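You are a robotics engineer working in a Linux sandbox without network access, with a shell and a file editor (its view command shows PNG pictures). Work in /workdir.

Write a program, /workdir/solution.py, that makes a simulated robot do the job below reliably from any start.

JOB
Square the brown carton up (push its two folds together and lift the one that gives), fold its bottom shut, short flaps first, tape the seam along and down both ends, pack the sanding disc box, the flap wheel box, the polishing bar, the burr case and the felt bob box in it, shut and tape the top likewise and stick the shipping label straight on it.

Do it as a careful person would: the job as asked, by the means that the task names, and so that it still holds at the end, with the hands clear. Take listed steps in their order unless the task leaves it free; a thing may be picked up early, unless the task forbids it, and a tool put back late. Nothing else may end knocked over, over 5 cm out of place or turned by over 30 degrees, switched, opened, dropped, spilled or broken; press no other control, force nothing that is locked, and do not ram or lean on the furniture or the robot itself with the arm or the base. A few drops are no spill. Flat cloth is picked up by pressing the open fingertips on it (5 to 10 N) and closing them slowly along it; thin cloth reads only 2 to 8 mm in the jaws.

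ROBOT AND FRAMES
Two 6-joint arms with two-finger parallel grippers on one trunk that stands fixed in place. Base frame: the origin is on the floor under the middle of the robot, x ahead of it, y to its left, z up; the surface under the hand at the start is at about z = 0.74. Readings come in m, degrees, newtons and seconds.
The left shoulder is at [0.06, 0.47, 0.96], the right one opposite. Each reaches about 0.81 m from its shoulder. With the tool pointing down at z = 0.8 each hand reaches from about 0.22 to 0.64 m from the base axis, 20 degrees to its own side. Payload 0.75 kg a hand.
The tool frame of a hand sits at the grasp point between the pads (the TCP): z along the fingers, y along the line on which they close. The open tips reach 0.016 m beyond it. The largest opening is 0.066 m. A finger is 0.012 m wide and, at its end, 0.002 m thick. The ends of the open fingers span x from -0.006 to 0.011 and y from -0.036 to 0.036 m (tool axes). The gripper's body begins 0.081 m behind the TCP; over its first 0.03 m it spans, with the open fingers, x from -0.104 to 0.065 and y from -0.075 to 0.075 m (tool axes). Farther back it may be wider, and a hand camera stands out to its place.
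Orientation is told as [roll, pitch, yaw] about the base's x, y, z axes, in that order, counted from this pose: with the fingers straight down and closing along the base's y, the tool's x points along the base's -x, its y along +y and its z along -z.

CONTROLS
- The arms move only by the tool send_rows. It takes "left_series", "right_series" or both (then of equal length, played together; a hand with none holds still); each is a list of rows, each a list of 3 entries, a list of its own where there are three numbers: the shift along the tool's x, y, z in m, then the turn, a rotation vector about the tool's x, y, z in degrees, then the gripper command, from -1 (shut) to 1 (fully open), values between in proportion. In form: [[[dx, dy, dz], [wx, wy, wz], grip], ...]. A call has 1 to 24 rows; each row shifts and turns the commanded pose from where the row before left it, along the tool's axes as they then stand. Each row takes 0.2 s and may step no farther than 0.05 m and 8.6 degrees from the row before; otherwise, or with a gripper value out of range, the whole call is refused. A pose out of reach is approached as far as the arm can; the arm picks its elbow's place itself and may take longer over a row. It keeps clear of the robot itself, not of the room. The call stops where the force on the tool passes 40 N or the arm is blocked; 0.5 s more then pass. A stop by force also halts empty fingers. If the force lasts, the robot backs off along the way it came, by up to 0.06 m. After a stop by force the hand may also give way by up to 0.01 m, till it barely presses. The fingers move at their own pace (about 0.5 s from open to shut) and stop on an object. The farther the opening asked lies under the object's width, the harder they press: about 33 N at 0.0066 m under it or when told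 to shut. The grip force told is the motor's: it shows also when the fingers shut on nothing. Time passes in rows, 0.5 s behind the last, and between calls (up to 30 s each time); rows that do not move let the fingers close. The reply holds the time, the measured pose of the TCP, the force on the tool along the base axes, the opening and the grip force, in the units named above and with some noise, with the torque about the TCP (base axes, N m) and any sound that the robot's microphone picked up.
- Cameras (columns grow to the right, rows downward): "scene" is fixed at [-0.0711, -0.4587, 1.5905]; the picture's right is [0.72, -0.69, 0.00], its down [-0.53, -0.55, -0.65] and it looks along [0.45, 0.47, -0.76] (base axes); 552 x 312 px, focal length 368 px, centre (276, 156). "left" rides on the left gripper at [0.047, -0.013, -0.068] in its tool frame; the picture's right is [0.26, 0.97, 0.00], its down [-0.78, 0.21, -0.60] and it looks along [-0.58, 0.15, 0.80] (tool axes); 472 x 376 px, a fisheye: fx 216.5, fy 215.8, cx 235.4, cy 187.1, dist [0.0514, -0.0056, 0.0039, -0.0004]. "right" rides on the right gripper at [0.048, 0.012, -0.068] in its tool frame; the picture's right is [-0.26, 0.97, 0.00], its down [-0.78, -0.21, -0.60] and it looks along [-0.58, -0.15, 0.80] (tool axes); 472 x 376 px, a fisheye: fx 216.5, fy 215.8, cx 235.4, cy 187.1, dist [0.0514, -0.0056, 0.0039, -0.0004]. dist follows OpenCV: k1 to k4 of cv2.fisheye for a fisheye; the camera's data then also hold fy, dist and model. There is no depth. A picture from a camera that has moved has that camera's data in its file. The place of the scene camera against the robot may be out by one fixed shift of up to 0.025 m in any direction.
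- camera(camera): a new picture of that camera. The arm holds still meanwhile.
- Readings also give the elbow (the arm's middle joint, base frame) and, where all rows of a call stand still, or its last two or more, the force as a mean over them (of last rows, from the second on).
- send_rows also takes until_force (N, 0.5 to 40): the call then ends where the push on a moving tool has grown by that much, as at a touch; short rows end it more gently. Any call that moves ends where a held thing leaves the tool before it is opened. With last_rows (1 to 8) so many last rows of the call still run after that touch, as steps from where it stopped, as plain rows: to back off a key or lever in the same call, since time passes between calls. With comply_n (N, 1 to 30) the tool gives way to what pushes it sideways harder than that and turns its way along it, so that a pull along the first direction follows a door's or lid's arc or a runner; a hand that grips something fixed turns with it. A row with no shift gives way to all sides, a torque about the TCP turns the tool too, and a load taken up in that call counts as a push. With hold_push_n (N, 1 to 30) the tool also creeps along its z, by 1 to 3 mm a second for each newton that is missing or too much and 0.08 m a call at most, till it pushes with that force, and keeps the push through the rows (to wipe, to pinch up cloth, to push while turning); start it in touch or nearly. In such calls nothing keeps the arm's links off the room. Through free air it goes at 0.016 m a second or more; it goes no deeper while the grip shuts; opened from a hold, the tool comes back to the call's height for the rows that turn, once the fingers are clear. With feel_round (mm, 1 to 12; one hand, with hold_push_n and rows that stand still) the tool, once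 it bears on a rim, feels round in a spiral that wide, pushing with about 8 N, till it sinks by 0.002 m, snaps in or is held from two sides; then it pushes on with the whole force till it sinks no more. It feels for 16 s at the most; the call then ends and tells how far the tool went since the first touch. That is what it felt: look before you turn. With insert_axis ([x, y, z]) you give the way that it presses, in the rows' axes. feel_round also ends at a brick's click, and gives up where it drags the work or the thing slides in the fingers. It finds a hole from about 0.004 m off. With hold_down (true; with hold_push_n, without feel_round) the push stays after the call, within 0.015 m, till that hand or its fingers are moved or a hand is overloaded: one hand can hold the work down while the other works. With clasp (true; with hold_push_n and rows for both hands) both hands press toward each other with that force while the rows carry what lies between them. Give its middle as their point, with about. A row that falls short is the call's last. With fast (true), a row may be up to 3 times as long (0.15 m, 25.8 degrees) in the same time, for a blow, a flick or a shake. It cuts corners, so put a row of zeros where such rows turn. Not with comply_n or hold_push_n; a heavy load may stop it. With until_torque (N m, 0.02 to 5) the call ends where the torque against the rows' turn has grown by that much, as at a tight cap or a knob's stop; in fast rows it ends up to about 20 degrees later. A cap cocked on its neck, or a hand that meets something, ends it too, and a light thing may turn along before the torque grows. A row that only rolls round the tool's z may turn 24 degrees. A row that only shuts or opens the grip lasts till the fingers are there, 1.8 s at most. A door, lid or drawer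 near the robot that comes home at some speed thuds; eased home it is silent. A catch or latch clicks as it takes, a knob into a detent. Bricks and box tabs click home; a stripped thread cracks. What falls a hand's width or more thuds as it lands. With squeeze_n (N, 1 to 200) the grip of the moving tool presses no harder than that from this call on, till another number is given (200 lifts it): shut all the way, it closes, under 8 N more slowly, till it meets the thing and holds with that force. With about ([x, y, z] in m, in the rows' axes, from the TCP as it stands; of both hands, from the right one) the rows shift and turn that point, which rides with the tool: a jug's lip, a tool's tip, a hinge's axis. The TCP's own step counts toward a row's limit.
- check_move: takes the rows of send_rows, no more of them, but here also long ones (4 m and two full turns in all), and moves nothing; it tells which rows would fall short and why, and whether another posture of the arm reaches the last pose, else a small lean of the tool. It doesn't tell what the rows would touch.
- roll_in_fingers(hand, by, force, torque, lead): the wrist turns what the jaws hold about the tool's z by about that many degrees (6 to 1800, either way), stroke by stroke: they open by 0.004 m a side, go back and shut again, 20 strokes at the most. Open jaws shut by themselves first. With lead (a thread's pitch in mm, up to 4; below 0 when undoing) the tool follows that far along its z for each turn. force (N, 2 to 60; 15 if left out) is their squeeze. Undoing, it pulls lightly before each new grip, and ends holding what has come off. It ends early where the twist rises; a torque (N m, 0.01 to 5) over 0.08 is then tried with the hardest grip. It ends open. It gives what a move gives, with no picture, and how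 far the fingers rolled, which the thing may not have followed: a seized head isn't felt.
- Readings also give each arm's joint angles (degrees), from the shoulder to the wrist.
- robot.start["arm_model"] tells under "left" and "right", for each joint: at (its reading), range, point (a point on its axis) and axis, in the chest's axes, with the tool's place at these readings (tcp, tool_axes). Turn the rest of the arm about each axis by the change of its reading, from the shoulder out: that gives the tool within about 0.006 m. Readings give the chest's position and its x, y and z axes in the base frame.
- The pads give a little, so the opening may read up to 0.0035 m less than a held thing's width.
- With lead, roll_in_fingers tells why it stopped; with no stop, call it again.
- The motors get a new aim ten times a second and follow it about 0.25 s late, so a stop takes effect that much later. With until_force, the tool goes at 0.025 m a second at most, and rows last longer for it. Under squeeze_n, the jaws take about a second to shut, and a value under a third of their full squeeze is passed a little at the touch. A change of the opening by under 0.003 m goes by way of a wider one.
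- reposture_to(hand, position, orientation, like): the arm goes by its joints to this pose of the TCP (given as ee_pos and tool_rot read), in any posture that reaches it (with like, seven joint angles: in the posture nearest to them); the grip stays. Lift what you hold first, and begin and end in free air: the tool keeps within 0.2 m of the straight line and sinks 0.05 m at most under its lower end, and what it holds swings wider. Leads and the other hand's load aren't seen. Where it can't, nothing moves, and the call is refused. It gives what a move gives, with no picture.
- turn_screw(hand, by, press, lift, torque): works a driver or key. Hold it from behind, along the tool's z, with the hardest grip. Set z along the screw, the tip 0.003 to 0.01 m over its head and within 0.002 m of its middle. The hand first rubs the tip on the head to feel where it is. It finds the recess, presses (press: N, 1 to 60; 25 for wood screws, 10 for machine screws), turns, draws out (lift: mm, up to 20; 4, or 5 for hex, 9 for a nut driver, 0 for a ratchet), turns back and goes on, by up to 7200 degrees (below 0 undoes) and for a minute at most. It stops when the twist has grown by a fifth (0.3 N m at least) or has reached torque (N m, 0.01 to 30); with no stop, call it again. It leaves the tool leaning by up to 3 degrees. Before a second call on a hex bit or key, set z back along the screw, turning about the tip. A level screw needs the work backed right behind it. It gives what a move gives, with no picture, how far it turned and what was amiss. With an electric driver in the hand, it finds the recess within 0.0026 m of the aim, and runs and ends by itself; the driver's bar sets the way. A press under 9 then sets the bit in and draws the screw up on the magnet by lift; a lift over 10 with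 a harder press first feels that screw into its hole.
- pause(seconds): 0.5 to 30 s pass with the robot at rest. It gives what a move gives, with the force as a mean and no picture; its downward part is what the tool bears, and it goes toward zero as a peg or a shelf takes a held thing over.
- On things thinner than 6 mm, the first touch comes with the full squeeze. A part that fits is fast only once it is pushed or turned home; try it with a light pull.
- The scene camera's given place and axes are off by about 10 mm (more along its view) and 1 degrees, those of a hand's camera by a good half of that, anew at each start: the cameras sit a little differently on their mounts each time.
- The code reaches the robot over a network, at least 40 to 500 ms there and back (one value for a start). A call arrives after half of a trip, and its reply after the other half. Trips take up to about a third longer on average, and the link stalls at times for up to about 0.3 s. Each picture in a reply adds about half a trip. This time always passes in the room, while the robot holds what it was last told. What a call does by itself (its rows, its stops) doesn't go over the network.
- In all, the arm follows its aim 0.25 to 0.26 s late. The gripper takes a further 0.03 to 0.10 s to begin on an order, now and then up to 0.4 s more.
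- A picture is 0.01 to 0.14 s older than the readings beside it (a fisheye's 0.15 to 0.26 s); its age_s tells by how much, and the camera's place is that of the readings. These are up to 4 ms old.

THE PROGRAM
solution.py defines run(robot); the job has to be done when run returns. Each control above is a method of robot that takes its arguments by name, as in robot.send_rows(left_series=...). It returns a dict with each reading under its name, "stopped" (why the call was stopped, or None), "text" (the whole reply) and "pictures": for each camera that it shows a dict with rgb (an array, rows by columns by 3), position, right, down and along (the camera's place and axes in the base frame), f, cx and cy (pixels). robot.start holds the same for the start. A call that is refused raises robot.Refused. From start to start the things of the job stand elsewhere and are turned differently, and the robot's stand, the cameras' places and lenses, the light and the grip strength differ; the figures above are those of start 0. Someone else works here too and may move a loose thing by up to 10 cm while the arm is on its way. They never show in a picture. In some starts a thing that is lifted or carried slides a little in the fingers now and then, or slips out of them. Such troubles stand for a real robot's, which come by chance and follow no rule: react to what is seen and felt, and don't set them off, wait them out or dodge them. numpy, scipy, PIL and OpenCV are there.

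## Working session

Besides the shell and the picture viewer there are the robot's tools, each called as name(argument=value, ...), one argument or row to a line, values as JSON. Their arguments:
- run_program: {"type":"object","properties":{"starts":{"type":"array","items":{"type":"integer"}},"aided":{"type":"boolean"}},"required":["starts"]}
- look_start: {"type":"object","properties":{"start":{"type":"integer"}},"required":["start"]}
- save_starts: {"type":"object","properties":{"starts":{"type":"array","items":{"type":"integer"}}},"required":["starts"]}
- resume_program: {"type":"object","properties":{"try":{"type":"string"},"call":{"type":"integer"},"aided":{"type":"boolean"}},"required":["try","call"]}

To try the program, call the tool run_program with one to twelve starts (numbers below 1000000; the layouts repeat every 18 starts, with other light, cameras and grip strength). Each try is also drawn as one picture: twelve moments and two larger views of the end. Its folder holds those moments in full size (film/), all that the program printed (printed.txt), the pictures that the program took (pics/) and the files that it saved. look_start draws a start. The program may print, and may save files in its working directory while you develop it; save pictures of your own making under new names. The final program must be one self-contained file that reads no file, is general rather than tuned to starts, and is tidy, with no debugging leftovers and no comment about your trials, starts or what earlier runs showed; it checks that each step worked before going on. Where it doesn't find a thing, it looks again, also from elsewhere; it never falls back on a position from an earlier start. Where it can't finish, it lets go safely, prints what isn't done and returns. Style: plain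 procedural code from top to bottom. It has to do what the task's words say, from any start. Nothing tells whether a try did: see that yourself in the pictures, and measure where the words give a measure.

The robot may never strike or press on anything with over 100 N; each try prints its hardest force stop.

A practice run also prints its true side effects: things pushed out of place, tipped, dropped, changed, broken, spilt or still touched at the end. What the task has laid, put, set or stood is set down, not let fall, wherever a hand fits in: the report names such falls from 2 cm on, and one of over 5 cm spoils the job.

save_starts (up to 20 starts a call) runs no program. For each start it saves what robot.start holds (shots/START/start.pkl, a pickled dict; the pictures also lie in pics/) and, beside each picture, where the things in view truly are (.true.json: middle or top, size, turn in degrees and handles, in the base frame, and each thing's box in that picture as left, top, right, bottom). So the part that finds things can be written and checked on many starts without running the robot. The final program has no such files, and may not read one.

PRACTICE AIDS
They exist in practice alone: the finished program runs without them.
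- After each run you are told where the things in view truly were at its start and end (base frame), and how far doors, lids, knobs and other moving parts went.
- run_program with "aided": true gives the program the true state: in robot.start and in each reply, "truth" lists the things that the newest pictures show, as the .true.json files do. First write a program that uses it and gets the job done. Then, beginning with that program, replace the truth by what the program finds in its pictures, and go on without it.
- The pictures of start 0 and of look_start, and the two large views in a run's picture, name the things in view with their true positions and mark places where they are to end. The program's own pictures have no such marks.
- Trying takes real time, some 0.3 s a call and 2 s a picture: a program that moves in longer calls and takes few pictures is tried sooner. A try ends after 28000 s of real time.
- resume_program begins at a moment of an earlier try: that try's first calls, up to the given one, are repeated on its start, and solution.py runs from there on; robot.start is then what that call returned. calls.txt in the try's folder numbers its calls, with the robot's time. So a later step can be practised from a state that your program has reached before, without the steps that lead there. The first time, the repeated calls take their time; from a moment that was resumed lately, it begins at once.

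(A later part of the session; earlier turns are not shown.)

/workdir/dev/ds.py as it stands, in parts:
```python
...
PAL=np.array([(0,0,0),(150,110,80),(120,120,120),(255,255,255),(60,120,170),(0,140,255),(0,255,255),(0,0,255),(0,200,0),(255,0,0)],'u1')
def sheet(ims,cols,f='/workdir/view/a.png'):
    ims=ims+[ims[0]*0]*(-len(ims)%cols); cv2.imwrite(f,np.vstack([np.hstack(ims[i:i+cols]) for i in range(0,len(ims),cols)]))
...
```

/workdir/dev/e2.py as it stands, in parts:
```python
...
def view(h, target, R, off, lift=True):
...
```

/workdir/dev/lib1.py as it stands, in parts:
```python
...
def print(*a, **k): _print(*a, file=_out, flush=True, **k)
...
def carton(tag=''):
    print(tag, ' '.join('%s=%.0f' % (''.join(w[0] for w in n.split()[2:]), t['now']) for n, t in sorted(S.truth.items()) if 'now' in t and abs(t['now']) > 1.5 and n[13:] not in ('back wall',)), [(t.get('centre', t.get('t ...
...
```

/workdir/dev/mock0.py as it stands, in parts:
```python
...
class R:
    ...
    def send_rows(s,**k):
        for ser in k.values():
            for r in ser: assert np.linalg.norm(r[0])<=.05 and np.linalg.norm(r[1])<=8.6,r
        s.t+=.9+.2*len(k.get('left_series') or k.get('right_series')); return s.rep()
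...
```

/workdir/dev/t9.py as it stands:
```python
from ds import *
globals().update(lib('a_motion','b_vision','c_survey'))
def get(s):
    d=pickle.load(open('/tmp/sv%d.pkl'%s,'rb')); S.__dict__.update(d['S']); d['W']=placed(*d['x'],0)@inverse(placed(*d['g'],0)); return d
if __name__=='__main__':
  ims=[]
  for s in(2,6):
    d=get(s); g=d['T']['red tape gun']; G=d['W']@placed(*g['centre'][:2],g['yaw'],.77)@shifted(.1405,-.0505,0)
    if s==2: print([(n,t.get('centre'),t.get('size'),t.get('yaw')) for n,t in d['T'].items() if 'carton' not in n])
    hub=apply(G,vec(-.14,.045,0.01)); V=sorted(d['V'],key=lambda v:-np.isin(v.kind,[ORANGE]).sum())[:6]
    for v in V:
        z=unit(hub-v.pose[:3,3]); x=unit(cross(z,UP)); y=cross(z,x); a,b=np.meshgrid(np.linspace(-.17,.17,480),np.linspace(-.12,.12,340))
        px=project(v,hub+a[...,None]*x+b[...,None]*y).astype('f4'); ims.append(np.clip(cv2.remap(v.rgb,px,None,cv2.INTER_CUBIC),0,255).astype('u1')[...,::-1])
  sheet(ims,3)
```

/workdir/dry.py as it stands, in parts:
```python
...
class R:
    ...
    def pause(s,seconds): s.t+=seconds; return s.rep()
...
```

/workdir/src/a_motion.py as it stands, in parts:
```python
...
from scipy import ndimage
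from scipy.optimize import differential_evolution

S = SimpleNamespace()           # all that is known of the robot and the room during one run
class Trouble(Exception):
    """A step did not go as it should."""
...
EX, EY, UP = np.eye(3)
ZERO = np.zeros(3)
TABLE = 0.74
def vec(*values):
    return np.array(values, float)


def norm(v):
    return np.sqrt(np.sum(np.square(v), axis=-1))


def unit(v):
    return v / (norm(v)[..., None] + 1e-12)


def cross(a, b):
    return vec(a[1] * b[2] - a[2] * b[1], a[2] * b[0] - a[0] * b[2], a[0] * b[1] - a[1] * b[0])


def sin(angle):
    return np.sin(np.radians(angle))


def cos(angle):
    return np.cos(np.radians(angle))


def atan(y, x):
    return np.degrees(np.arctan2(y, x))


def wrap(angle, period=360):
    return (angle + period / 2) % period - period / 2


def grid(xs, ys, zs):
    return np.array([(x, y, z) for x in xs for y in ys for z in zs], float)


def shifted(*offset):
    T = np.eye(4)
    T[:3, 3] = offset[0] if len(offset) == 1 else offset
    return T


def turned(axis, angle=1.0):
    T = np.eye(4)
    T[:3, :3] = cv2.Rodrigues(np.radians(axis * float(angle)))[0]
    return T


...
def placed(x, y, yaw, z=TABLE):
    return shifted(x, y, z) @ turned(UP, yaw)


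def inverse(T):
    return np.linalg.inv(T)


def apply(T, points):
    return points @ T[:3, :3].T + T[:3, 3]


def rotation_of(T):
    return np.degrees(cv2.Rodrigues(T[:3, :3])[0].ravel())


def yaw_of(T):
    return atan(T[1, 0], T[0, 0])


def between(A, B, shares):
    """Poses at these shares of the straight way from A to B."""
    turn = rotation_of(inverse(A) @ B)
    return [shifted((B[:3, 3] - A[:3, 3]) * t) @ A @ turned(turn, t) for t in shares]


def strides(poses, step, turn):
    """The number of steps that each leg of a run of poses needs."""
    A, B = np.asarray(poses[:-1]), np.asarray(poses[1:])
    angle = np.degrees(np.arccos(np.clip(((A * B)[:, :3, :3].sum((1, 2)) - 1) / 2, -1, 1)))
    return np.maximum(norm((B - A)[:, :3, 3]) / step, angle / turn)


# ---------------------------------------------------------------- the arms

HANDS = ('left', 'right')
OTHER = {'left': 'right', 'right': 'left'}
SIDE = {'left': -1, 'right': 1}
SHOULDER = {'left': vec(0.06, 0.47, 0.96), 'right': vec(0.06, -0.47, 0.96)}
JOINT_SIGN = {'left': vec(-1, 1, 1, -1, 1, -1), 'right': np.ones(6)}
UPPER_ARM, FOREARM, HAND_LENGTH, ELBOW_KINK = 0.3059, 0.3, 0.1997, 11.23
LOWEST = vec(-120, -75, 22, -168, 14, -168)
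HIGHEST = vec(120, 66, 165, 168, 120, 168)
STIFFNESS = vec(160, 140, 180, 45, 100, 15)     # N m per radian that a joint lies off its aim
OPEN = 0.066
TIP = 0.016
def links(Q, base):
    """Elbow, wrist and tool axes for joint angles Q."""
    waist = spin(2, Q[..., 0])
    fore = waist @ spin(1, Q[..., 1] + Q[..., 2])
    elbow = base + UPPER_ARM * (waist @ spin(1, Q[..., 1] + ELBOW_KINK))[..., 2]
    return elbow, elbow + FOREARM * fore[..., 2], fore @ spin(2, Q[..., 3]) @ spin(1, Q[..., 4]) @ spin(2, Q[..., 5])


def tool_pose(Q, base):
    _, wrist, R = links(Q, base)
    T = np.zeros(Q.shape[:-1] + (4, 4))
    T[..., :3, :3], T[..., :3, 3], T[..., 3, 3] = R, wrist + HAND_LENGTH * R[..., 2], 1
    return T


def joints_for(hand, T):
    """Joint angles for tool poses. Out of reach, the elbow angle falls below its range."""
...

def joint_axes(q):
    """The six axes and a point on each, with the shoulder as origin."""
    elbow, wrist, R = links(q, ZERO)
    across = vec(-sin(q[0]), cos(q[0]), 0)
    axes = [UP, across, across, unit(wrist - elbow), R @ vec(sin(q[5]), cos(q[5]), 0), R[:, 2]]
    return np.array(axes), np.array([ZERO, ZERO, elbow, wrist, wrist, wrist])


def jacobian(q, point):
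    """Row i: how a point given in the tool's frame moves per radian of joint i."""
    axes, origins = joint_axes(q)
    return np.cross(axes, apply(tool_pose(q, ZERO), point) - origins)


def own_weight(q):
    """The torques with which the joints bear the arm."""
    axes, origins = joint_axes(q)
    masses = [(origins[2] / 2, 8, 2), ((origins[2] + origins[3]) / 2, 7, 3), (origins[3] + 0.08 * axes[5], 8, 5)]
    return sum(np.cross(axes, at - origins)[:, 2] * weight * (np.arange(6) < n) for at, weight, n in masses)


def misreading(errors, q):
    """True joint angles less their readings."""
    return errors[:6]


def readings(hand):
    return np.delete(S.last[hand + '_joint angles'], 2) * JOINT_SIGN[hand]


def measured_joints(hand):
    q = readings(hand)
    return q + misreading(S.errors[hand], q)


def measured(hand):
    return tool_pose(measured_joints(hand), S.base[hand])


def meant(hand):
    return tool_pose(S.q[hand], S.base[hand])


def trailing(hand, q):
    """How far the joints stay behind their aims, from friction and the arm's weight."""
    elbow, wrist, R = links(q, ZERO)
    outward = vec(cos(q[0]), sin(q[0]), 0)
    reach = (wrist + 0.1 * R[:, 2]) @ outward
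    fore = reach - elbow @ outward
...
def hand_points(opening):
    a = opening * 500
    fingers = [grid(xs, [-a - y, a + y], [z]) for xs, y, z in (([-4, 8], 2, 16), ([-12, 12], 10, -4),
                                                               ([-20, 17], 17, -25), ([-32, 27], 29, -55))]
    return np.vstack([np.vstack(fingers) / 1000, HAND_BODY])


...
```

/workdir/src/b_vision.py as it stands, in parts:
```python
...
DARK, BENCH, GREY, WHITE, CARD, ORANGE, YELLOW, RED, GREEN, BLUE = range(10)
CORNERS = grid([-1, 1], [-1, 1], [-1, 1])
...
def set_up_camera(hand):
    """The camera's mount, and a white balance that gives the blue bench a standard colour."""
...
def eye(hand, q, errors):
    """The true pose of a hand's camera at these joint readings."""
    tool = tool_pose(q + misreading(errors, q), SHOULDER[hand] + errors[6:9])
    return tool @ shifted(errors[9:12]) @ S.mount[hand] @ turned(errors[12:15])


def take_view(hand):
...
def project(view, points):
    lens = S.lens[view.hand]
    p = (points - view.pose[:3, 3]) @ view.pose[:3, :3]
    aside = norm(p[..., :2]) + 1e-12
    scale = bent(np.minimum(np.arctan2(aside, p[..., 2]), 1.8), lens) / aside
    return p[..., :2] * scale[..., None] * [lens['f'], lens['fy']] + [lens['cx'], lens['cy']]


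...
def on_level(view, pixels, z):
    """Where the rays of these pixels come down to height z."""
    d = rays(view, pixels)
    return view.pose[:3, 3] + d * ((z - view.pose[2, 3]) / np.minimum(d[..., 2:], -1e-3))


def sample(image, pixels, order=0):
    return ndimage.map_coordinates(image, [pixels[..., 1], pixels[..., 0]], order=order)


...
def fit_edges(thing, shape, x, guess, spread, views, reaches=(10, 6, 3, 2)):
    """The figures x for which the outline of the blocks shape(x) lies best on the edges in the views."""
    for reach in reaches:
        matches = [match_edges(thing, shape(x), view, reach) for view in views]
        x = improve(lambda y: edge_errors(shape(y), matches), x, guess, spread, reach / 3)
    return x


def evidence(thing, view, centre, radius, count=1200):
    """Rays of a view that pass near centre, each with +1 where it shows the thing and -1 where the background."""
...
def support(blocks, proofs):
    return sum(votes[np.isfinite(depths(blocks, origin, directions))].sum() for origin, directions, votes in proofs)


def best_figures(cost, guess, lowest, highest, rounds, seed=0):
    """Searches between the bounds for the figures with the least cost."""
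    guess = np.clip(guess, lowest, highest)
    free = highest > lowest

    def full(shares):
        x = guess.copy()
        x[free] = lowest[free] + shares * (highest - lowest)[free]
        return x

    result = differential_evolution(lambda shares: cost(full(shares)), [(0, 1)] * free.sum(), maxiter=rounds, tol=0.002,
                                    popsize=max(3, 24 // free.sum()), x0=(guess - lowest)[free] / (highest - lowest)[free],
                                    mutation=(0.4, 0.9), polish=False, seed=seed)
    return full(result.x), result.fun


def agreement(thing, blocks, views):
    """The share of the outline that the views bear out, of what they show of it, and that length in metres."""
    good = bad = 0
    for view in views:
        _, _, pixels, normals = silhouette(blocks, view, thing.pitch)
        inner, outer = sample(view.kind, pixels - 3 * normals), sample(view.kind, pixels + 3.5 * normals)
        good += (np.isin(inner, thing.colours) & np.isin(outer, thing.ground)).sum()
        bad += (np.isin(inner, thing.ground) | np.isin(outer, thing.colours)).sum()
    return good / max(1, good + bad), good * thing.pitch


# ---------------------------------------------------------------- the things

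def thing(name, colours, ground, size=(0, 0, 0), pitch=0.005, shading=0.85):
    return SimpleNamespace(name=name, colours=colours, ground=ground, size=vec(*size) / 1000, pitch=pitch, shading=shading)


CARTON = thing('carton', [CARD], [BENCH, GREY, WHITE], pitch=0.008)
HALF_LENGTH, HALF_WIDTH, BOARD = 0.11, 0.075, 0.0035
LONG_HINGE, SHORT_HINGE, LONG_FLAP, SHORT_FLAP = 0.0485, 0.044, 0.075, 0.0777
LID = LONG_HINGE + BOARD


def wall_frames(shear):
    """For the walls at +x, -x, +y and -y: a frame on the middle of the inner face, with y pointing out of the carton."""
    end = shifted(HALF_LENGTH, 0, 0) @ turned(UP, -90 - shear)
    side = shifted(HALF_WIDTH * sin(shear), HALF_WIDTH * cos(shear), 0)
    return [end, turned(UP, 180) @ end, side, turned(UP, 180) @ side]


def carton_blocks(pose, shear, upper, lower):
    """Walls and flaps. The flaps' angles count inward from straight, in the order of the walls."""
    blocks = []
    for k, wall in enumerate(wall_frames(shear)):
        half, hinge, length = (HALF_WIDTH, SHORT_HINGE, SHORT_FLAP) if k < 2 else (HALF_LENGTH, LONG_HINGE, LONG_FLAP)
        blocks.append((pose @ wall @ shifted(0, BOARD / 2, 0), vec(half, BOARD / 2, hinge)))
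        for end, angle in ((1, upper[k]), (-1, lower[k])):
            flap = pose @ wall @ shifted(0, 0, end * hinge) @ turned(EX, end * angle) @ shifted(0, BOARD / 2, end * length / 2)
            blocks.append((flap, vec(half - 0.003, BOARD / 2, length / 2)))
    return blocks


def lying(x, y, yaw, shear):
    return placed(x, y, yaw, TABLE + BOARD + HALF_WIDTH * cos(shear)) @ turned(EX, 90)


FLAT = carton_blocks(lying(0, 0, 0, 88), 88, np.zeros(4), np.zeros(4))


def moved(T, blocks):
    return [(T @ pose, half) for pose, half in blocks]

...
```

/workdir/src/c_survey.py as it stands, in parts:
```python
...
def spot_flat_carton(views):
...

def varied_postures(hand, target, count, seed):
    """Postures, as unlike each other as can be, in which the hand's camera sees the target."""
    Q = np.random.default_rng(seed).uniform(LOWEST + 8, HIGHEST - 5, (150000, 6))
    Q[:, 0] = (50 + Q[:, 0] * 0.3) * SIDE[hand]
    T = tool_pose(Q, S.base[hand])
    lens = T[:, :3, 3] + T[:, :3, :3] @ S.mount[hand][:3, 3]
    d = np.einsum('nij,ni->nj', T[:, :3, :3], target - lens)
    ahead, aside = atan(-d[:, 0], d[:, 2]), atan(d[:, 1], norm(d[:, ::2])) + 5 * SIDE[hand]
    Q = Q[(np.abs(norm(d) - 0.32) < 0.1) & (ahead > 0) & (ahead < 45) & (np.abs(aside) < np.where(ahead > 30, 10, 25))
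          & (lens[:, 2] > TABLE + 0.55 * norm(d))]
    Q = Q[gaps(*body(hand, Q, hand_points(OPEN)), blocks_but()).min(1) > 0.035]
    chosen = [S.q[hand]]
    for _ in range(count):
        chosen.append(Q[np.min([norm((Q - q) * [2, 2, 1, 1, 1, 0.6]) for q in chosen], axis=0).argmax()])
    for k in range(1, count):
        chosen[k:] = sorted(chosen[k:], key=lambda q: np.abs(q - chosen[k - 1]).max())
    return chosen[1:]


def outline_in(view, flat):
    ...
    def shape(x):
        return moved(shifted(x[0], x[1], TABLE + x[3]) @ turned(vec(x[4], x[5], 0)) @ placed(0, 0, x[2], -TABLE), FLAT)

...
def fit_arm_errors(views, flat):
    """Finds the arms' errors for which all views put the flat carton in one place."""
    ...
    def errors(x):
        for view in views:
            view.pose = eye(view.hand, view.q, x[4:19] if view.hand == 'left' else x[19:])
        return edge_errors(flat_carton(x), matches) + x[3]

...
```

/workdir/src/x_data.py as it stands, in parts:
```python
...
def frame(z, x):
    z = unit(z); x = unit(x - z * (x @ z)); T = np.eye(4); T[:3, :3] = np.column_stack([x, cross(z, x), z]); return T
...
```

```bash
cd /workdir; cp -r src src_v0; python3 - <<'E'
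s=open('src/a_motion.py').read()
a=s.index('def own_weight'); 
head=s[:a]
head=head.replace('''def inverse(T):''','''def pointing(azimuth, elevation, roll=0):
    """Tool axes for fingers that point along the azimuth and down by the elevation, unrolled with the camera below."""
    return turned(UP, azimuth) @ turned(EY, 90 + elevation) @ turned(UP, roll)


def inverse(T):''').replace('''def cross(a, b):
    return vec(a[1] * b[2] - a[2] * b[1], a[2] * b[0] - a[0] * b[2], a[0] * b[1] - a[1] * b[0])


''','').replace('''    turn = rotation_of(inverse(A) @ B)
    return [shifted((B[:3, 3] - A[:3, 3]) * t) @ A @ turned(turn, t) for t in shares]
''','''    turn = rotation_of(A.T @ B)
    return [shifted((B[:3, 3] - A[:3, 3]) * t) @ A @ turned(turn, t) if t < 1 else B for t in shares]
''').replace('''

# ---------------------------------------------------------------- the arms''','''

def best_figures(cost, guess, lowest, highest, rounds):
    """Searches between the bounds for the figures with the least cost."""
    lowest, highest = vec(*lowest), vec(*highest)
    guess = np.clip(guess, lowest, highest)
    free = highest > lowest

    def full(shares):
        x = guess.copy()
        x[free] = lowest[free] + shares * (highest - lowest)[free]
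        return x

    result = differential_evolution(lambda shares: cost(full(shares)), [(0, 1)] * free.sum(), maxiter=rounds, tol=0.002,
                                    popsize=max(3, 24 // free.sum()), x0=(guess - lowest)[free] / (highest - lowest)[free],
                                    mutation=(0.4, 0.9), polish=False, seed=S.random)
    return full(result.x), result.fun


# ---------------------------------------------------------------- the arms''')
j=head.index('def joint_axes'); head=head[:j]
rest='''def jacobian(q, point):
    """Row i: how a point given in the tool's frame moves per radian of joint i."""
    elbow, wrist, R = links(q, ZERO)
    across = vec(-sin(q[0]), cos(q[0]), 0)
    axes = [UP, across, across, unit(wrist - elbow), R @ vec(sin(q[5]), cos(q[5]), 0), R[:, 2]]
    return np.cross(axes, wrist + R @ (point + HAND_LENGTH * UP) - [ZERO, ZERO, elbow, wrist, wrist, wrist])


def bearing(hand, point):
    return atan(point[1] - SHOULDER[hand][1], point[0] - SHOULDER[hand][0])


def readings(hand):
    return np.delete(S.last[hand + '_joint angles'], 2) * JOINT_SIGN[hand]


def measured_joints(hand):
    return readings(hand) + S.errors[hand][:6]


def measured(hand):
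    return tool_pose(measured_joints(hand), S.base[hand])


def meant(hand):
    return tool_pose(S.q[hand], S.base[hand])


def trailing(hand, q):
    """How far the joints stay behind their aims, from friction and the arm's weight."""
    _, wrist, R = links(q, ZERO)
    reach = (wrist + 0.1 * R[:, 2]) @ vec(cos(q[0]), sin(q[0]), 0)
    friction = vec(0.16, 0.37 + 1.7 * reach, 0.43, 0.15, 0.2, 0.1)
    return S.way[hand] * friction + vec(0, -0.25 - 2.4 * reach, -0.35, 0, 0, 0) + S.bias[hand]


def aim_for(hand, q, push):
    """The joint aims that hold the arm at q while it bears its load and pushes with that force."""
    load = S.load[hand]
    torque = jacobian(q, load.tip) @ push + jacobian(q, load.centre) @ UP * load.weight
    return q - S.errors[hand][:6] + trailing(hand, q) + np.degrees(torque / STIFFNESS)


def take_readings_as_aims():
    for hand in HANDS:
        S.aim[hand], S.q[hand] = readings(hand), measured_joints(hand)
        S.way[hand], S.push[hand] = np.zeros(6), ZERO


def play(rows, **options):
    """Runs the hands' equally long lists of (joint angles, push, opening)."""
    aims = {hand: [np.r_[S.aim[hand], S.opening[hand]]] for hand in rows}
    for moment in zip(*rows.values()):
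        legs = {}
        for hand, (q, push, opening) in zip(rows, moment):
            S.way[hand] = np.clip(S.way[hand] + (q - S.q[hand]) / 0.15, -1, 1)
            S.q[hand], S.push[hand], S.opening[hand] = q, push, opening
            legs[hand] = np.array([aims[hand][-1][:6], aim_for(hand, q, push)])
        count = int(max(strides(tool_pose(leg, ZERO), 0.047, 8.2)[0] for leg in legs.values())) + 2
        for hand in rows:
            aims[hand] += [np.r_[aim, S.opening[hand]] for aim in np.linspace(*legs[hand], count)[1:]]
    for first in range(0, len(next(iter(aims.values()))) - 1, 24):
        series = {}
        for hand in rows:
            part = np.array(aims[hand][first:first + 25])
            poses = tool_pose(part[:, :6], ZERO)
            series[hand + '_series'] = [[D[:3, 3].tolist(), rotation_of(D).tolist(), float(2 * opening / OPEN - 1)]
                                        for D, opening in zip(inverse(poses[:-1]) @ poses[1:], part[1:, 6])]
            S.aim[hand], S.opening[hand] = part[-1, :6], part[-1, 6]
        S.last = S.robot.send_rows(**series, **options)
        S.heard += str(S.last.get('heard') or '')
        if S.last['stopped'] or 'out of reach' in S.last['text']:
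            take_readings_as_aims()
            raise Trouble('an arm was stopped on its way')


def stay(hands, rows=1, **options):
    play({hand: [(S.q[hand], S.push[hand], S.opening[hand])] * rows for hand in hands}, **options)


def set_jaws(hand, opening, **options):
    S.opening[hand] = opening
    stay([hand], 3, **options)
    return S.last[hand + '_grip_width']


def wait(seconds):
    S.last = S.robot.pause(seconds=seconds)


def learn_lag(hands, gain=0.4):
    """In free air: takes what the joints still lack into their later aims."""
    for hand in hands:
        S.bias[hand] = S.bias[hand] + gain * np.clip(S.q[hand] - measured_joints(hand), -1, 1)


# ---------------------------------------------------------------- scripts
# A script is a list of beats. In a beat, hands go straight to an act each: a pose, an opening and a push.

def act(pose, opening=0.0, push=ZERO):
    return SimpleNamespace(pose=pose, opening=opening, push=push)


def touch(point, axes, opening=0.0, push=ZERO, x=0.0025, y=0.0):
    """The act that has the spot (x, y) of the fingers' ends at the point."""
    return act(shifted(point) @ axes @ shifted(-x, -y, -TIP), opening, push)


def beat(step=0.03, rows=1, **acts):
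    """The hands go no farther than step in a row of 0.2 s, and take at least so many rows."""
    return SimpleNamespace(step=step, rows=rows, acts=acts)


def both(act_of, *figures, step=0.03, rows=1):
    return beat(step, rows, **{hand: act_of(SIDE[hand], *figures) for hand in HANDS})


def set_at(T, script):
    return [beat(b.step, b.rows, **{hand: act(T @ a.pose, a.opening, T[:3, :3] @ a.push) for hand, a in b.acts.items()})
            for b in script]


def trace(script, rough=True):
    """For each hand of the first beat: its poses, pushes and openings, row by row or in rough steps."""
    now = script[0].acts
    rows = {hand: [(a.pose, a.push, a.opening)] for hand, a in now.items()}
    for b in script[1:]:
        then = {**now, **b.acts}
        step, turn, count = (0.06, 25, 1) if rough else (b.step, 7.5, b.rows)
        count = max(count, *(math.ceil(strides([now[hand].pose, a.pose], step, turn)[0] - 0.01) for hand, a in b.acts.items()))
        shares = np.arange(1, count + 1) / count
        for hand, a in now.items():
            rows[hand] += [(T, a.push + (then[hand].push - a.push) * t, then[hand].opening)
                           for T, t in zip(between(a.pose, then[hand].pose, shares), shares)]
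        now = then
    return {hand: [np.array(column) for column in zip(*rows[hand])] for hand in rows}


def perform(script, **options):
    """Plays a script on from where the hands are."""
    start = beat(**{hand: act(meant(hand), S.opening[hand], S.push[hand]) for b in script for hand in b.acts})
    rows = {}
    for hand, (poses, pushes, openings) in trace([start] + script, rough=False).items():
        Q = joints_for(hand, poses)
        if np.abs(np.diff(Q, axis=0)).max() > 60 or (Q[1:] < LOWEST - 7).any() or (Q[1:] > HIGHEST + 4).any():
            raise Trouble('the %s arm cannot go straight to where it is needed' % hand)
        rows[hand] = list(zip(Q, pushes, openings))[1:]
    play(rows, **options)


def carry_out(script):
    """Brings the hands round all obstacles to the first beat, and plays the rest."""
    for hand, a in script[0].acts.items():
        S.opening[hand] = a.opening
    travel({hand: a.pose for hand, a in script[0].acts.items()})
    if script[1:]:
        perform(script[1:])


# ---------------------------------------------------------------- keeping clear

FINGERS = np.vstack([grid(xs, [-y, y], [z]) for xs, y, z in (([-4, 8], 2, 16), ([-12, 12], 10, -4), ([-20, 0, 17], 17, -22),
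                                                             ([-26, 0, 22], 23, -38), ([-32, 0, 27], 29, -55))]) / 1000
HAND_BODY = np.vstack([grid([-35, 15], [-75, -38, 0, 38, 75], [-77, -105]), grid([-104, -70], [-21, 21], [-83, -128]),
                       grid([60], [-28, 28], [-68, -90])]) / 1000
WRIST = grid([0], [0], [-0.135, -0.165])
ARM_RADIUS = 0.04
ROBOT_PARTS = [(shifted(0, 0, 0.6), vec(0.19, 0.7, 0.238)),
               (shifted(0.05, 0.47, 0.9), vec(0.09, 0.08, 0.1)), (shifted(0.05, -0.47, 0.9), vec(0.09, 0.08, 0.1))]
SWEEP = vec(1, 1, 0.8, 0.4, 0.4, 0.25)          # roughly how far a degree of each joint moves the hand
EASE = vec(10, 5, 12, 10, 10, 10)               # a joint this far from its limit is at ease
UNFIT = 10                                      # the strain from which on a plan cannot be carried out
REST = {hand: shifted(0.32, -0.45 * SIDE[hand], 1.0) @ pointing(0, 90) for hand in HANDS}


def load_of(points=np.zeros((0, 3)), weight=0.0, centre=ZERO, tip=TIP * UP):
    """What a hand carries, in the tool's frame. Pushes act at the tip."""
    return SimpleNamespace(points=points, weight=weight, centre=centre, tip=tip)


def body(hand, Q, opening, load):
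    """Points on the fingers, the hand and its load, and balls along the arm, with their radii."""
    elbow, wrist, R = links(Q, S.base[hand])
    tool = np.vstack([FINGERS, HAND_BODY, load.points, WRIST]) + HAND_LENGTH * UP
    centres = np.concatenate([wrist[:, None] + tool @ R.transpose(0, 2, 1), np.linspace(wrist, elbow, 7, axis=1)], axis=1)
    centres[:, :len(FINGERS)] += np.sign(FINGERS[:, 1:2]) * (R[:, :, 1].T * opening / 2).T[:, None]
    return centres, np.r_[np.zeros(len(tool) - 2), np.full(9, ARM_RADIUS)]


def gaps(centres, radii, blocks):
    """For each set of balls and each block (pose, half sizes): the gap between them."""
    points, out = centres.reshape(-1, 3).T.copy(), []
    for T, half in blocks:
        d = np.abs(T[:3, :3].T @ (points - T[:3, 3:])) - half[:, None]
        distance = np.sqrt(np.square(np.maximum(d, 0)).sum(0)) + np.minimum(d.max(0), 0)
        out.append((distance.reshape(len(centres), -1) - radii).min(1))
    return np.stack(out, -1)


def gap_between(left, right):
    (a, ra), (b, rb) = left, right
    squares = (a * a).sum(2)[:, :, None] + (b * b).sum(2)[:, None] - 2 * a @ b.transpose(0, 2, 1)
    return (np.sqrt(np.abs(squares)) - ra[:, None] - rb).min((1, 2)) - 0.01


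def blocks_but(*names):
    return ROBOT_PARTS + [block for name, blocks in S.blocks.items() if name not in names for block in blocks]


def tightness(margins):
    """Next to nothing for margins of 1 and more, UNFIT and more for any below 0."""
    return np.where(margins > 0, np.exp(-2 * np.abs(margins)), UNFIT * (1 - margins)).sum(-1)


def strain(traces, blocks, T=np.eye(4), loads=None):
    """How near a traced script, set at T, comes to the joints' limits, the blocks, the table and the other arm."""
    margins, bodies = [], []
    for hand, (poses, _, openings) in traces.items():
        Q = joints_for(hand, T @ poses)
        bodies.append(body(hand, Q, openings, (loads or {}).get(hand, load_of())))
        lowest = bodies[-1][0][:, len(FINGERS):len(FINGERS) + len(HAND_BODY), 2].min()
        margins += [*(np.minimum(Q - LOWEST, HIGHEST - Q).min(0) / EASE), (lowest - TABLE - 0.003) / 0.006,
                    max(-1, (80 - np.abs(np.diff(Q, axis=0)).max(initial=0)) / 25),
                    *((gaps(*bodies[-1], blocks).min(0) - 0.002) / 0.012)]
    if len(bodies) == 2:
        margins.append(gap_between(*bodies).min() / 0.012)
    return tightness(np.array(margins))


def way_round(start, goal):
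    """Postures of both arms to pass on the way from start to goal, so that they touch nothing."""
    blocks = blocks_but() + [(np.eye(4), vec(2, 2, TABLE))]

    def lack(way):
        Q = np.concatenate([np.linspace(a, b, 4 + int(np.abs((b - a) * SWEEP).max() / 2.5)) for a, b in zip(way, way[1:])])
        bodies = [body(hand, Q[:, i], S.opening[hand], S.load[hand]) for i, hand in enumerate(HANDS)]
        room = np.column_stack([gaps(*bodies[0], blocks), gaps(*bodies[1], blocks), gap_between(*bodies) - 0.015])
        gone = np.r_[0, np.abs(np.diff(Q, axis=0) * SWEEP).max((1, 2)).cumsum()][:, None] * 0.001
        return (np.minimum(0.025, np.minimum(room[0] + gone, room[-1] + gone[-1] - gone) - 0.005) - room).max()

    moving = (start != goal).any(1)[:, None]
    best = lack([start, goal]), [start, goal]
    for k in range(500):
        if best[0] <= 0:
            break
        if k > 100 and k % 2 and len(best[1]) > 2:
            middle = [q + S.random.normal(size=q.shape) * 4 / SWEEP * moving for q in best[1][1:-1]]
        else:
            shares = [S.random.uniform(*span, (2, 1)) for span in ([(0, 1)] if k % 3 else [(0, 0.4), (0.6, 1)])]
            middle = [start + (goal - start) * t + moving * min(1.6, 0.3 + k / 60)
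                      * (S.random.normal(size=start.shape) * [12, 10, 14, 10, 12, 10] - [0, 20, 0, 0, 0, 0]) for t in shares]
        way = [start] + [np.where(moving, np.clip(q, LOWEST + 8, HIGHEST - 3), q) for q in middle] + [goal]
        best = min(best, (lack(way), way), key=lambda tried: tried[0])
    if best[0] > 0.02:
        raise Trouble('there is no free way for the arms')
    return best[1]


def travel(goals):
    """Takes hands through free air to a pose each, easing off at the start and the end."""
    start = np.array([S.q[hand] for hand in HANDS])
    goal = np.array([joints_for(hand, goals[hand]) if hand in goals else S.q[hand] for hand in HANDS])
    way, times = np.array(way_round(start, goal)), [0]
    for a, b in zip(way, way[1:]):
        poses = tool_pose(np.linspace(a, b, 11), ZERO)
        rows = max(np.abs(b - a).max() / 12, *(10 * strides(poses[:, i], 0.044, 7.6).max() for i in (0, 1)))
        times.append(times[-1] + 0.01 + rows * (1 + max(S.load[hand].weight for hand in goals) / 8))
    pace = np.convolve(np.ones(math.ceil(times[-1])), [1, 2, 2, 1, 0]).cumsum()
    path = interp1d(np.divide(times, times[-1]), way, axis=0)(pace / pace[-1])
    play({hand: [(q, ZERO, S.opening[hand]) for q in path[:, i]] for i, hand in enumerate(HANDS) if hand in goals})
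    learn_lag(goals)


def begin(robot):
    S.robot, S.last, S.heard, S.random = robot, robot.start, '', np.random.default_rng(0)
    S.base = dict(SHOULDER)
    S.q, S.aim, S.way, S.push, S.mount, S.lens, S.gain, S.pose = ({} for _ in range(8))
    S.errors = {hand: np.zeros(15) for hand in HANDS}
    S.bias = {hand: np.zeros(6) for hand in HANDS}
    S.opening = {hand: OPEN for hand in HANDS}
    S.load = {hand: load_of() for hand in HANDS}
    S.blocks = {'unseen': [(shifted(0, 0, TABLE), vec(2, 2, 0.09)), (shifted(1, 0, TABLE), vec(0.4, 2, 0.28))]}
    take_readings_as_aims()
'''
open('src/a_motion.py','w').write(head.replace('from scipy.optimize','from scipy.interpolate import interp1d\nfrom scipy.optimize')+rest)
v=open('src/b_vision.py').read()
i=v.index('def best_figures'); j=v.index('def agreement'); v=v[:i]+v[j:]
v=v.replace('q + misreading(errors, q)','q + errors[:6]')
i=v.index('# ---------------------------------------------------------------- the things')
v=v[:i]+'''# ---------------------------------------------------------------- the things

def block(centre, size, yaw=0):
    """A block from its centre and size in millimetres."""
    return shifted(vec(*centre) / 1000) @ turned(UP, yaw), vec(*size) / 2000


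def moved(T, blocks):
    return [(T @ pose, half) for pose, half in blocks]


def corners_of(blocks):
    return np.vstack([apply(T, CORNERS * half) for T, half in blocks])


def thing(name, colours, ground, shape=(), level=0.0, hull=(), turns=180, pitch=0.005, shading=0.85):
    """Shape is what shows in its colours, hull what the hands must keep clear of, level its origin's height."""
    return SimpleNamespace(name=name, colours=colours, ground=ground, shape=shape, level=TABLE + level, hull=hull or shape,
                           turns=turns, pitch=pitch, shading=shading)


def item(name, colours, size, slot, ground=(BENCH, CARD), shading=0.85):
    it = thing(name, colours, ground, [block(ZERO, size)], size[2] / 2000, shading=shading)
    it.size, it.slot = vec(*size) / 1000, vec(*slot) / 1000
    return it


ITEMS = [item('sanding disc box', [RED], (56, 56, 38), (75, 36)),
         item('flap wheel box', [YELLOW], (90, 46, 36), (-55, -40)),
         item('polishing bar', [GREEN], (100, 36, 26), (50, -42)),
         item('burr case', [BLUE], (80, 45, 22), (-1, 37)),
         item('felt bob box', [WHITE, GREY], (54, 44, 34), (-76, 38), shading=0.6)]
LABEL = thing('label', [WHITE], [DARK, BENCH, GREY], [block(ZERO, (90, 60, 0.2))], 0.075,
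              [block((38, 0, -38), (118, 120, 75))], shading=0)
GUN = thing('tape gun', [RED, ORANGE], [BENCH, GREY, WHITE],
            [block(ZERO, (104, 20.7, 48), a) for a in np.arange(0, 180, 22.5)] + [block((-124.5, -27, -2), (127, 19.4, 31))], 0.03,
            [block(ZERO, (106, 60, 60), a) for a in (30, 90, 150)]
            + [block((60, -35, 0), (116, 76, 60)), block((-120, -27, -7), (142, 20, 46))], turns=360)
CARTON = thing('carton', [CARD], [BENCH, GREY, WHITE], pitch=0.008)
HALF_LENGTH, HALF_WIDTH, BOARD = 0.11, 0.075, 0.0035
LONG_HINGE, SHORT_HINGE, LONG_FLAP, SHORT_FLAP = 0.0485, 0.044, 0.0753, 0.0772
LID = LONG_HINGE + BOARD

# The carton's figures: x, y, yaw, how far it is out of square, the angles of its upper and lower flaps,
# and its roll: 90 when it lies with the upper flaps toward the robot.
SHEAR, UPPER, SHORT, LONG, LOWER, ROLL = 3, slice(4, 8), slice(4, 6), slice(6, 8), slice(8, 12), 12


def wall_frames(shear):
    """For the walls at +x, -x, +y and -y: a frame on the middle of the inner face, with y pointing out of the carton."""
    end = shifted(HALF_LENGTH, 0, 0) @ turned(UP, -90 - shear)
    side = shifted(HALF_WIDTH * sin(shear), HALF_WIDTH * cos(shear), 0)
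    return [end, turned(UP, 180) @ end, side, turned(UP, 180) @ side]


def level_frame(box):
    """An upright frame at the carton's middle."""
    standing = LID if box[LOWER].mean() > 45 else LONG_HINGE + LONG_FLAP
    return placed(*box[:3], TABLE + (BOARD + HALF_WIDTH * cos(box[SHEAR]) if box[ROLL] else standing))


def carton_blocks(box):
    """Walls and flaps. The flaps' angles count inward from straight, in the order of the walls."""
    pose, blocks = level_frame(box) @ turned(EX, box[ROLL]), []
    for k, wall in enumerate(wall_frames(box[SHEAR])):
        half, hinge, length = (HALF_WIDTH, SHORT_HINGE, SHORT_FLAP) if k < 2 else (HALF_LENGTH, LONG_HINGE, LONG_FLAP)
        blocks.append((pose @ wall @ shifted(0, BOARD / 2, 0), vec(half, BOARD / 2, hinge)))
        for end, angle in ((1, box[UPPER][k]), (-1, box[LOWER][k])):
            flap = pose @ wall @ shifted(0, 0, end * hinge) @ turned(EX, end * angle) @ shifted(0, BOARD / 2, end * length / 2)
            blocks.append((flap, vec(half - 0.003, BOARD / 2, length / 2)))
    return blocks


def carton_hull(box):
    T = level_frame(box)
    points = apply(inverse(T), corners_of(carton_blocks(box)))
    return T @ shifted((points.max(0) + points.min(0)) / 2), (points.max(0) - points.min(0)) / 2


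def changed(box, part, values):
    box = box.copy()
    box[part] = values
    return box


FLAT = vec(0, 0, 0, 88, *np.zeros(8), 90)
FLAT_BLOCKS = carton_blocks(FLAT)


def flat_carton(x):
    return moved(placed(x[0], x[1], x[2], 0), FLAT_BLOCKS)


def flat_slab(x):
    return [(placed(x[0], x[1], x[2], TABLE + 0.007), vec(0.185, 0.123, 0.004))]
'''
open('src/b_vision.py','w').write(v)
c=open('src/c_survey.py').read()
c=c.replace('hand_points(OPEN))','OPEN, load_of())').replace('-TABLE), FLAT)','-TABLE), FLAT_BLOCKS)').replace(', count, seed)',', count)').replace('np.random.default_rng(seed)','S.random')
c+='''

def calibrate():
    """Looks at the flat carton in many postures, to learn how the joints misread and how the cameras sit."""
    views = []
    for y in (0.2, 0.45):
        travel({hand: shifted(0.34, 0.02 - y * SIDE[hand], 1.0) @ pointing(0, 90) for hand in HANDS})
        views += [take_view(hand) for hand in HANDS]
    flat = spot_flat_carton(views[:2])
    for hand in HANDS:
        for q in varied_postures(hand, vec(flat[0], flat[1], TABLE), 10):
            travel({**REST, hand: tool_pose(q, S.base[hand])})
            views.append(take_view(hand))
    believe(changed(FLAT, slice(3), fit_arm_errors(views, flat)))
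    return views


# ---------------------------------------------------------------- finding things

def viewpoint(target, azimuth, elevation, distance):
    """The tool pose in which the hand's camera sees the target from there, just clear of the fingers."""
    return shifted(target) @ pointing(azimuth, elevation) @ shifted(0, 0, -distance) @ turned(EY, 14) @ shifted(-0.047, 0, 0.068)


def look(target, hands, elevation, distance, turn=0):
    """Views of the target from about the side of each hand's shoulder, turned round it by that much."""
    goals = {hand: meant(hand) for hand in HANDS if hand not in hands}
    for hand in hands:
        tried = []
        for a, e, d in grid([-30, -15, 0, 15, 30], [-15, 0, 15], [0, 0.06]):
            goals[hand] = viewpoint(target, bearing(hand, target) + turn + a, elevation + e, distance + d)
            traces = trace([beat(**{name: act(T, OPEN) for name, T in goals.items()})])
            tried.append((strain(traces, blocks_but(), loads=S.load) + 0.02 * norm([a / 20, e / 15, d / 0.06]), goals[hand]))
        goals[hand] = min(tried, key=lambda t: t[0])[1]
    carry_out([beat(**{hand: act(goals[hand], OPEN) for hand in hands})])
    return [take_view(hand) for hand in hands]


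def patches(it, view):
    """Places on the bench where the view shows the thing's colours at about its size."""
    mask = cv2.morphologyEx(np.isin(view.kind, it.colours).astype(np.uint8), cv2.MORPH_CLOSE, np.ones((3, 3)))
    _, _, stats, pixels = cv2.connectedComponentsWithStats(cv2.morphologyEx(mask, cv2.MORPH_OPEN, np.ones((5, 5))))
    places = on_level(view, pixels[1:], it.level)
    areas = stats[1:, 4] * (norm(places - view.pose[:3, 3]) / S.lens[view.hand]['f']) ** 2
    return places[(areas > 0.0008) & (areas < 0.02) & (np.abs(places[:, 0] - 0.5) < 0.33) & (np.abs(places[:, 1] - 0.03) < 0.66)]


def locate(it, views):
    """The pose in which the thing's shape fits the views, or None."""
    def shape(x):
        return moved(placed(*x, it.level), it.shape)

    taken = blocks_but(it.name, 'carton', 'unseen')
    seen = [(place, view) for view in views for place in patches(it, view) if gaps(place[None], 0, taken).min() > 0.005]
    best, pose = 0, None
    for _ in range(4):
        if not seen:
            break
        group = max(([(p, view) for p, view in seen if norm(p - place) < 0.04] for place, _ in seen), key=len)
        place = np.median([p for p, _ in group], axis=0)
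        seen = [(p, view) for p, view in seen if norm(p - place) >= 0.04]
        near = sorted((view for _, view in group), key=lambda view: norm(view.pose[:3, 3] - place))[:5]
        proofs = [evidence(it, view, place, norm(corners_of(it.shape)).max() + 0.03) for view in near]
        x, span = np.r_[place[:2], 0], vec(0.035, 0.035, it.turns / 2 + 10)
        x, _ = best_figures(lambda y: -support(shape(y), proofs), x, x - span, x + span, 20)
        x = fit_edges(it, shape, x, x, vec(0.01, 0.01, 10), near, (5, 3, 2))
        share, length = agreement(it, shape(x), near)
        if share > 0.75 and length > 0.08 and length * share ** 6 > best:
            best, pose = length * share ** 6, placed(x[0], x[1], wrap(x[2], it.turns), it.level)
    return pose


def note_place(it, pose):
    S.pose[it.name], S.blocks[it.name] = pose, moved(pose, it.hull)


def search_for(it):
    """Looks all over the bench."""
    for x, y, _ in grid([0.36, 0.56], [0.2, -0.2, 0.45, -0.42], [0]):
        hand = 'left' if y > 0 else 'right'
        travel({OTHER[hand]: REST[OTHER[hand]]})
        pose = locate(it, look(vec(x, y, TABLE), [hand], 65, 0.32))
        if pose is not None:
            return note_place(it, pose)
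    raise Trouble('the %s is not to be found' % it.name)


def find(it, hand):
    """Takes a close look at a thing where it was last seen, and searches for it if it is gone."""
    for turn in (0, 25, -25, 0, 25):
        place = S.pose[it.name][:3, 3]
        target = apply(S.pose[it.name], -0.04 * EX) if it is GUN else place
        pose = locate(it, look(target, [hand], 70, 0.3 if it is GUN else 0.22, turn))
        if pose is not None:
            note_place(it, pose)
            if norm(pose[:3, 3] - place) < 0.03:
                return pose
        elif turn > 0:
            search_for(it)
    raise Trouble('the %s is not to be made out' % it.name)


def map_bench(views):
    """Finds the bench's near edge, and the foot of the leaflet that stands at the back."""
    xs, ys = np.arange(0.12, 0.95, 0.005), np.arange(-0.35, 0.45, 0.02)
    kinds = np.array([sample(view.kind, project(view, grid(xs, ys, [TABLE]))) for view in views]).reshape(-1, len(xs), len(ys))
    bench, pale = (kinds == BENCH).sum(0), np.isin(kinds, [GREY, WHITE]).sum(0)
    S.edge = xs[np.argmax((bench > pale + 1).mean(1) > 0.15)]
    hidden = ndimage.binary_opening((pale > 8 * bench) & (xs > S.edge + 0.2)[:, None], np.ones((20, 10)))
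    feet = vec(*[(xs[column.argmax()], y) for column, y in zip(hidden.T, ys) if column.any()])
    if len(feet):
        slope = np.polyfit(feet[:, 1], feet[:, 0], 1)[0]
        foot = placed(*feet.mean(0), -atan(slope, 1))
        S.blocks['leaflet'] = [(foot @ shifted(0.09, 0, 0), vec(0.11, np.ptp(feet[:, 1]) / 2 + 0.02, 0.275))]


def survey():
    """Calibrates both arms and finds everything on the bench."""
    for hand in HANDS:
        set_up_camera(hand)
    views = insist(calibrate)
    map_bench(views)
    for it in [GUN, LABEL] + ITEMS:
        pose = locate(it, views)
        if pose is None:
            search_for(it)
        else:
            note_place(it, pose)
    del S.blocks['unseen']


def believe(*boxes):
    """The carton stands in one of these ways, most likely in the first."""
    S.boxes, S.box, S.blocks['carton'] = boxes, boxes[0], [carton_hull(box) for box in boxes]


def expect(box):
    believe(box, S.box)


def fit_carton(guess, views, proofs):
    """The carton's figures near the guess that suit the views best, and how well they do."""
    def lack(box):
        return 0.05 * np.abs(box - guess)[SHEAR:].sum() - support(carton_blocks(box), proofs)

    x, taped = guess, guess[LOWER].mean() > 45
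    span = vec(0.11, 0.11, 30, 45 if guess[ROLL] and not taped else 12, *np.zeros(9))
    for share in (1, 0.2):
        x, _ = best_figures(lack, x, x - share * span, np.minimum(x + share * span, changed(x + 99, SHEAR, 88.5)), 12)
        for k in () if guess[ROLL] else (6, 7, 4, 5):
            x = min((changed(x, k, angle) for angle in [guess[k], *range(-60, 91, 6)]), key=lack)
    flaps = 0.1 if x[SHEAR] > 80 else 1
    spread = vec(0.01, 0.01, 4, 4 * flaps, *[6 * flaps] * 4, *[0 if taped else 2 * flaps] * 4, 0)
    x = fit_edges(CARTON, carton_blocks, x, x, spread, views, (8, 5, 3, 2))
    return x, -lack(x)


def see_carton():
    """Finds out how the carton stands now."""
    for turn, elevation in ((0, 42), (25, 55), (-25, 55)):
        centre = level_frame(S.box)[:3, 3]
        views = look(centre, HANDS, elevation, 0.34, turn)
        proofs = [evidence(CARTON, view, centre, 0.3, 4000) for view in views]
        box, _ = max((fit_carton(guess, views, proofs) for guess in S.boxes), key=lambda fit: fit[1])
        share, length = agreement(CARTON, carton_blocks(box), views)
        if share > 0.85 and length > 0.4:
            return believe(box)
        if share > 0.5:
            believe(box, *S.boxes)
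    raise Trouble('the carton is not to be made out')


# ---------------------------------------------------------------- trying again

def back_off():
    """Takes the hands off whatever they touch."""
    for hand in HANDS:
        for rise in (0.07, 0.03):
            T = shifted(0, 0, rise) @ meant(hand) @ shifted(0, 0, -0.03)
            try:
                perform([beat(0.006, **{hand: act(between(meant(hand), T, [0.2])[0], S.opening[hand])}),
                         beat(0.015, **{hand: act(T, S.opening[hand])})])
                break
            except Trouble:
                continue


def insist(action, *arguments, tries=3):
    for left in reversed(range(tries)):
        try:
            return action(*arguments)
        except Trouble:
            back_off()
            if not left:
                raise


def work_until(done, action, *arguments, tries=3):
    """Works on the carton and looks at it, until it is as it should be."""
    for _ in range(tries):
        try:
            action(*arguments)
        except Trouble:
            back_off()
        see_carton()
        if done():
            return
    raise Trouble('the carton does not take the shape that it should')
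'''
open('src/c_survey.py','w').write(c)
E
cat > dev/t11.py <<'E'
from t9 import *
def one(s):
    d=get(s); S.random=np.random.default_rng(0); S.blocks={}; S.pose={}; V=d['V']; t0=time.time()
    map_bench(V); L=S.blocks.get('leaflet'); o='%d edge %.2f leaf %s %.0f %.2f'%(s,S.edge,apply(L[0][0],-.11*EX)[:2],yaw_of(L[0][0]),L[0][1][1])
    for it in [GUN,LABEL]+ITEMS:
        p=locate(it,V); t=[t for n,t in d['T'].items() if n.endswith(it.name)][0]; T=d['W']@placed(*t['centre'][:2],t['yaw']+90*(it is LABEL))@shifted(vec(.0355,.0105,0)*(it is GUN))
        if p is None: o+=' %s NONE'%it.name[:4]; continue
        note_place(it,p); o+=' %s %.1f/%.1f'%(it.name[:4],1e3*norm((p-T)[:2,3]),wrap(yaw_of(p)-yaw_of(T),90 if it is ITEMS[0] else it.turns))
    print(o,round(time.time()-t0))
from multiprocessing import Pool
Pool(2).map(one,range(12))
E
cd dev; python3 t11.py
```

```text
0 edge 0.31 leaf [0.761 0.061] -3 0.23 tape 2.2/-0.2 labe NONE sand 1.2/0.5 flap 1.7/-0.1 poli 1.0/0.5 burr 1.3/0.7 felt 1.8/2.8 8
2 edge 0.31 leaf [ 0.775 -0.02 ] 0 0.17 tape 0.7/-0.2 labe 2.4/0.4 sand 0.9/-0.3 flap 0.8/0.4 poli 0.9/0.3 burr 1.5/-0.6 felt 1.8/-1.1 8
1 edge 0.31 leaf [0.781 0.01 ] -1 0.22 tape 2.3/-0.5 labe 1.3/0.0 sand 0.3/-0.2 flap 0.5/-0.3 poli 0.8/-1.5 burr NONE felt 0.4/-1.5 6
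3 edge 0.21 leaf [ 0.651 -0.01 ] -1 0.22 tape 0.3/0.2 labe 2.0/-0.2 sand 1.2/-0.6 flap 1.3/0.2 poli 1.2/-1.1 burr 1.6/-0.6 felt 1.3/-0.2 8
4 edge 0.26 leaf [0.747 0.05 ] 1 0.22 tape 1.4/-0.5 labe 2.0/0.1 sand 2.4/-0.5 flap 1.3/0.3 poli 1.6/1.1 burr 0.5/0.0 felt 0.8/-1.0 7
6 edge 0.22 leaf [ 0.7  -0.04] -0 0.23 tape 1.7/-0.5 labe 1.3/0.4 sand 1.9/-0.1 flap 1.9/-0.4 poli 1.1/-0.6 burr 2.8/0.6 felt 3.4/-1.3 8
5 edge 0.18 leaf [ 0.631 -0.01 ] 1 0.22 tape 2.7/0.5 labe NONE sand 2.5/0.2 flap 0.8/0.3 poli 0.6/0.6 burr 3.0/0.4 felt NONE 5
7 edge 0.21 leaf [ 0.685 -0.005] -15 0.22 tape 1.4/-0.0 labe 1.9/-0.3 sand 0.8/0.0 flap 1.0/0.2 poli 1.7/0.9 burr NONE felt 0.8/-0.7 5
8 edge 0.31 leaf [0.789 0.041] -2 0.23 tape 0.7/-0.5 labe 0.8/0.7 sand 1.1/-0.7 flap 1.8/0.2 poli 2.2/0.5 burr 1.3/0.7 felt 0.7/0.6 5
10 edge 0.17 leaf [0.632 0.008] 5 0.24 tape 1.5/-0.1 labe NONE sand 0.3/-0.3 flap 1.1/0.7 poli 1.2/-0.7 burr 1.9/-0.4 felt 1.1/1.1 5
9 edge 0.22 leaf [0.636 0.09 ] -1 0.22 tape 0.5/0.0 labe 0.6/-0.2 sand 0.9/-1.2 flap 1.9/0.3 poli 0.7/-0.5 burr 1.3/-0.3 felt 0.7/-0.9 5
11 edge 0.22 leaf [0.68 0.03] 0 0.22 tape 0.6/0.0 labe 0.2/0.1 sand 0.2/-0.4 flap 0.5/0.0 poli 0.4/0.4 burr 0.4/-2.1 felt 0.4/-0.6 4
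```

```bash
cd /workdir/dev; cat > t12.py <<'E'
from t9 import *
ims=[]
for s,it in((0,LABEL),(5,LABEL),(10,LABEL),(1,ITEMS[3]),(7,ITEMS[3]),(5,ITEMS[4])):
    d=get(s); t=[t for n,t in d['T'].items() if n.endswith(it.name)][0]; c=apply(d['W'],vec(*t['centre']))
    def crop(v):
        p=project(v,c); a,b=np.meshgrid(np.arange(-45,45,.6),np.arange(-45,45,.6)); px=(p+np.dstack([a,b])).astype('f4')
        return np.clip(cv2.remap(v.rgb,px,None,1),0,255).astype('u1')[...,::-1],sample(v.kind,px)
    C=sorted((crop(v) for v in d['V']),key=lambda c:-np.isin(c[1][40:110,40:110],it.colours+[GREY]*(it is LABEL)).sum())[:5]
    for a,k in C: ims+=[a,PAL[k]]
sheet(ims,10)
E
python3 t12.py
```

```text
(no output)
```

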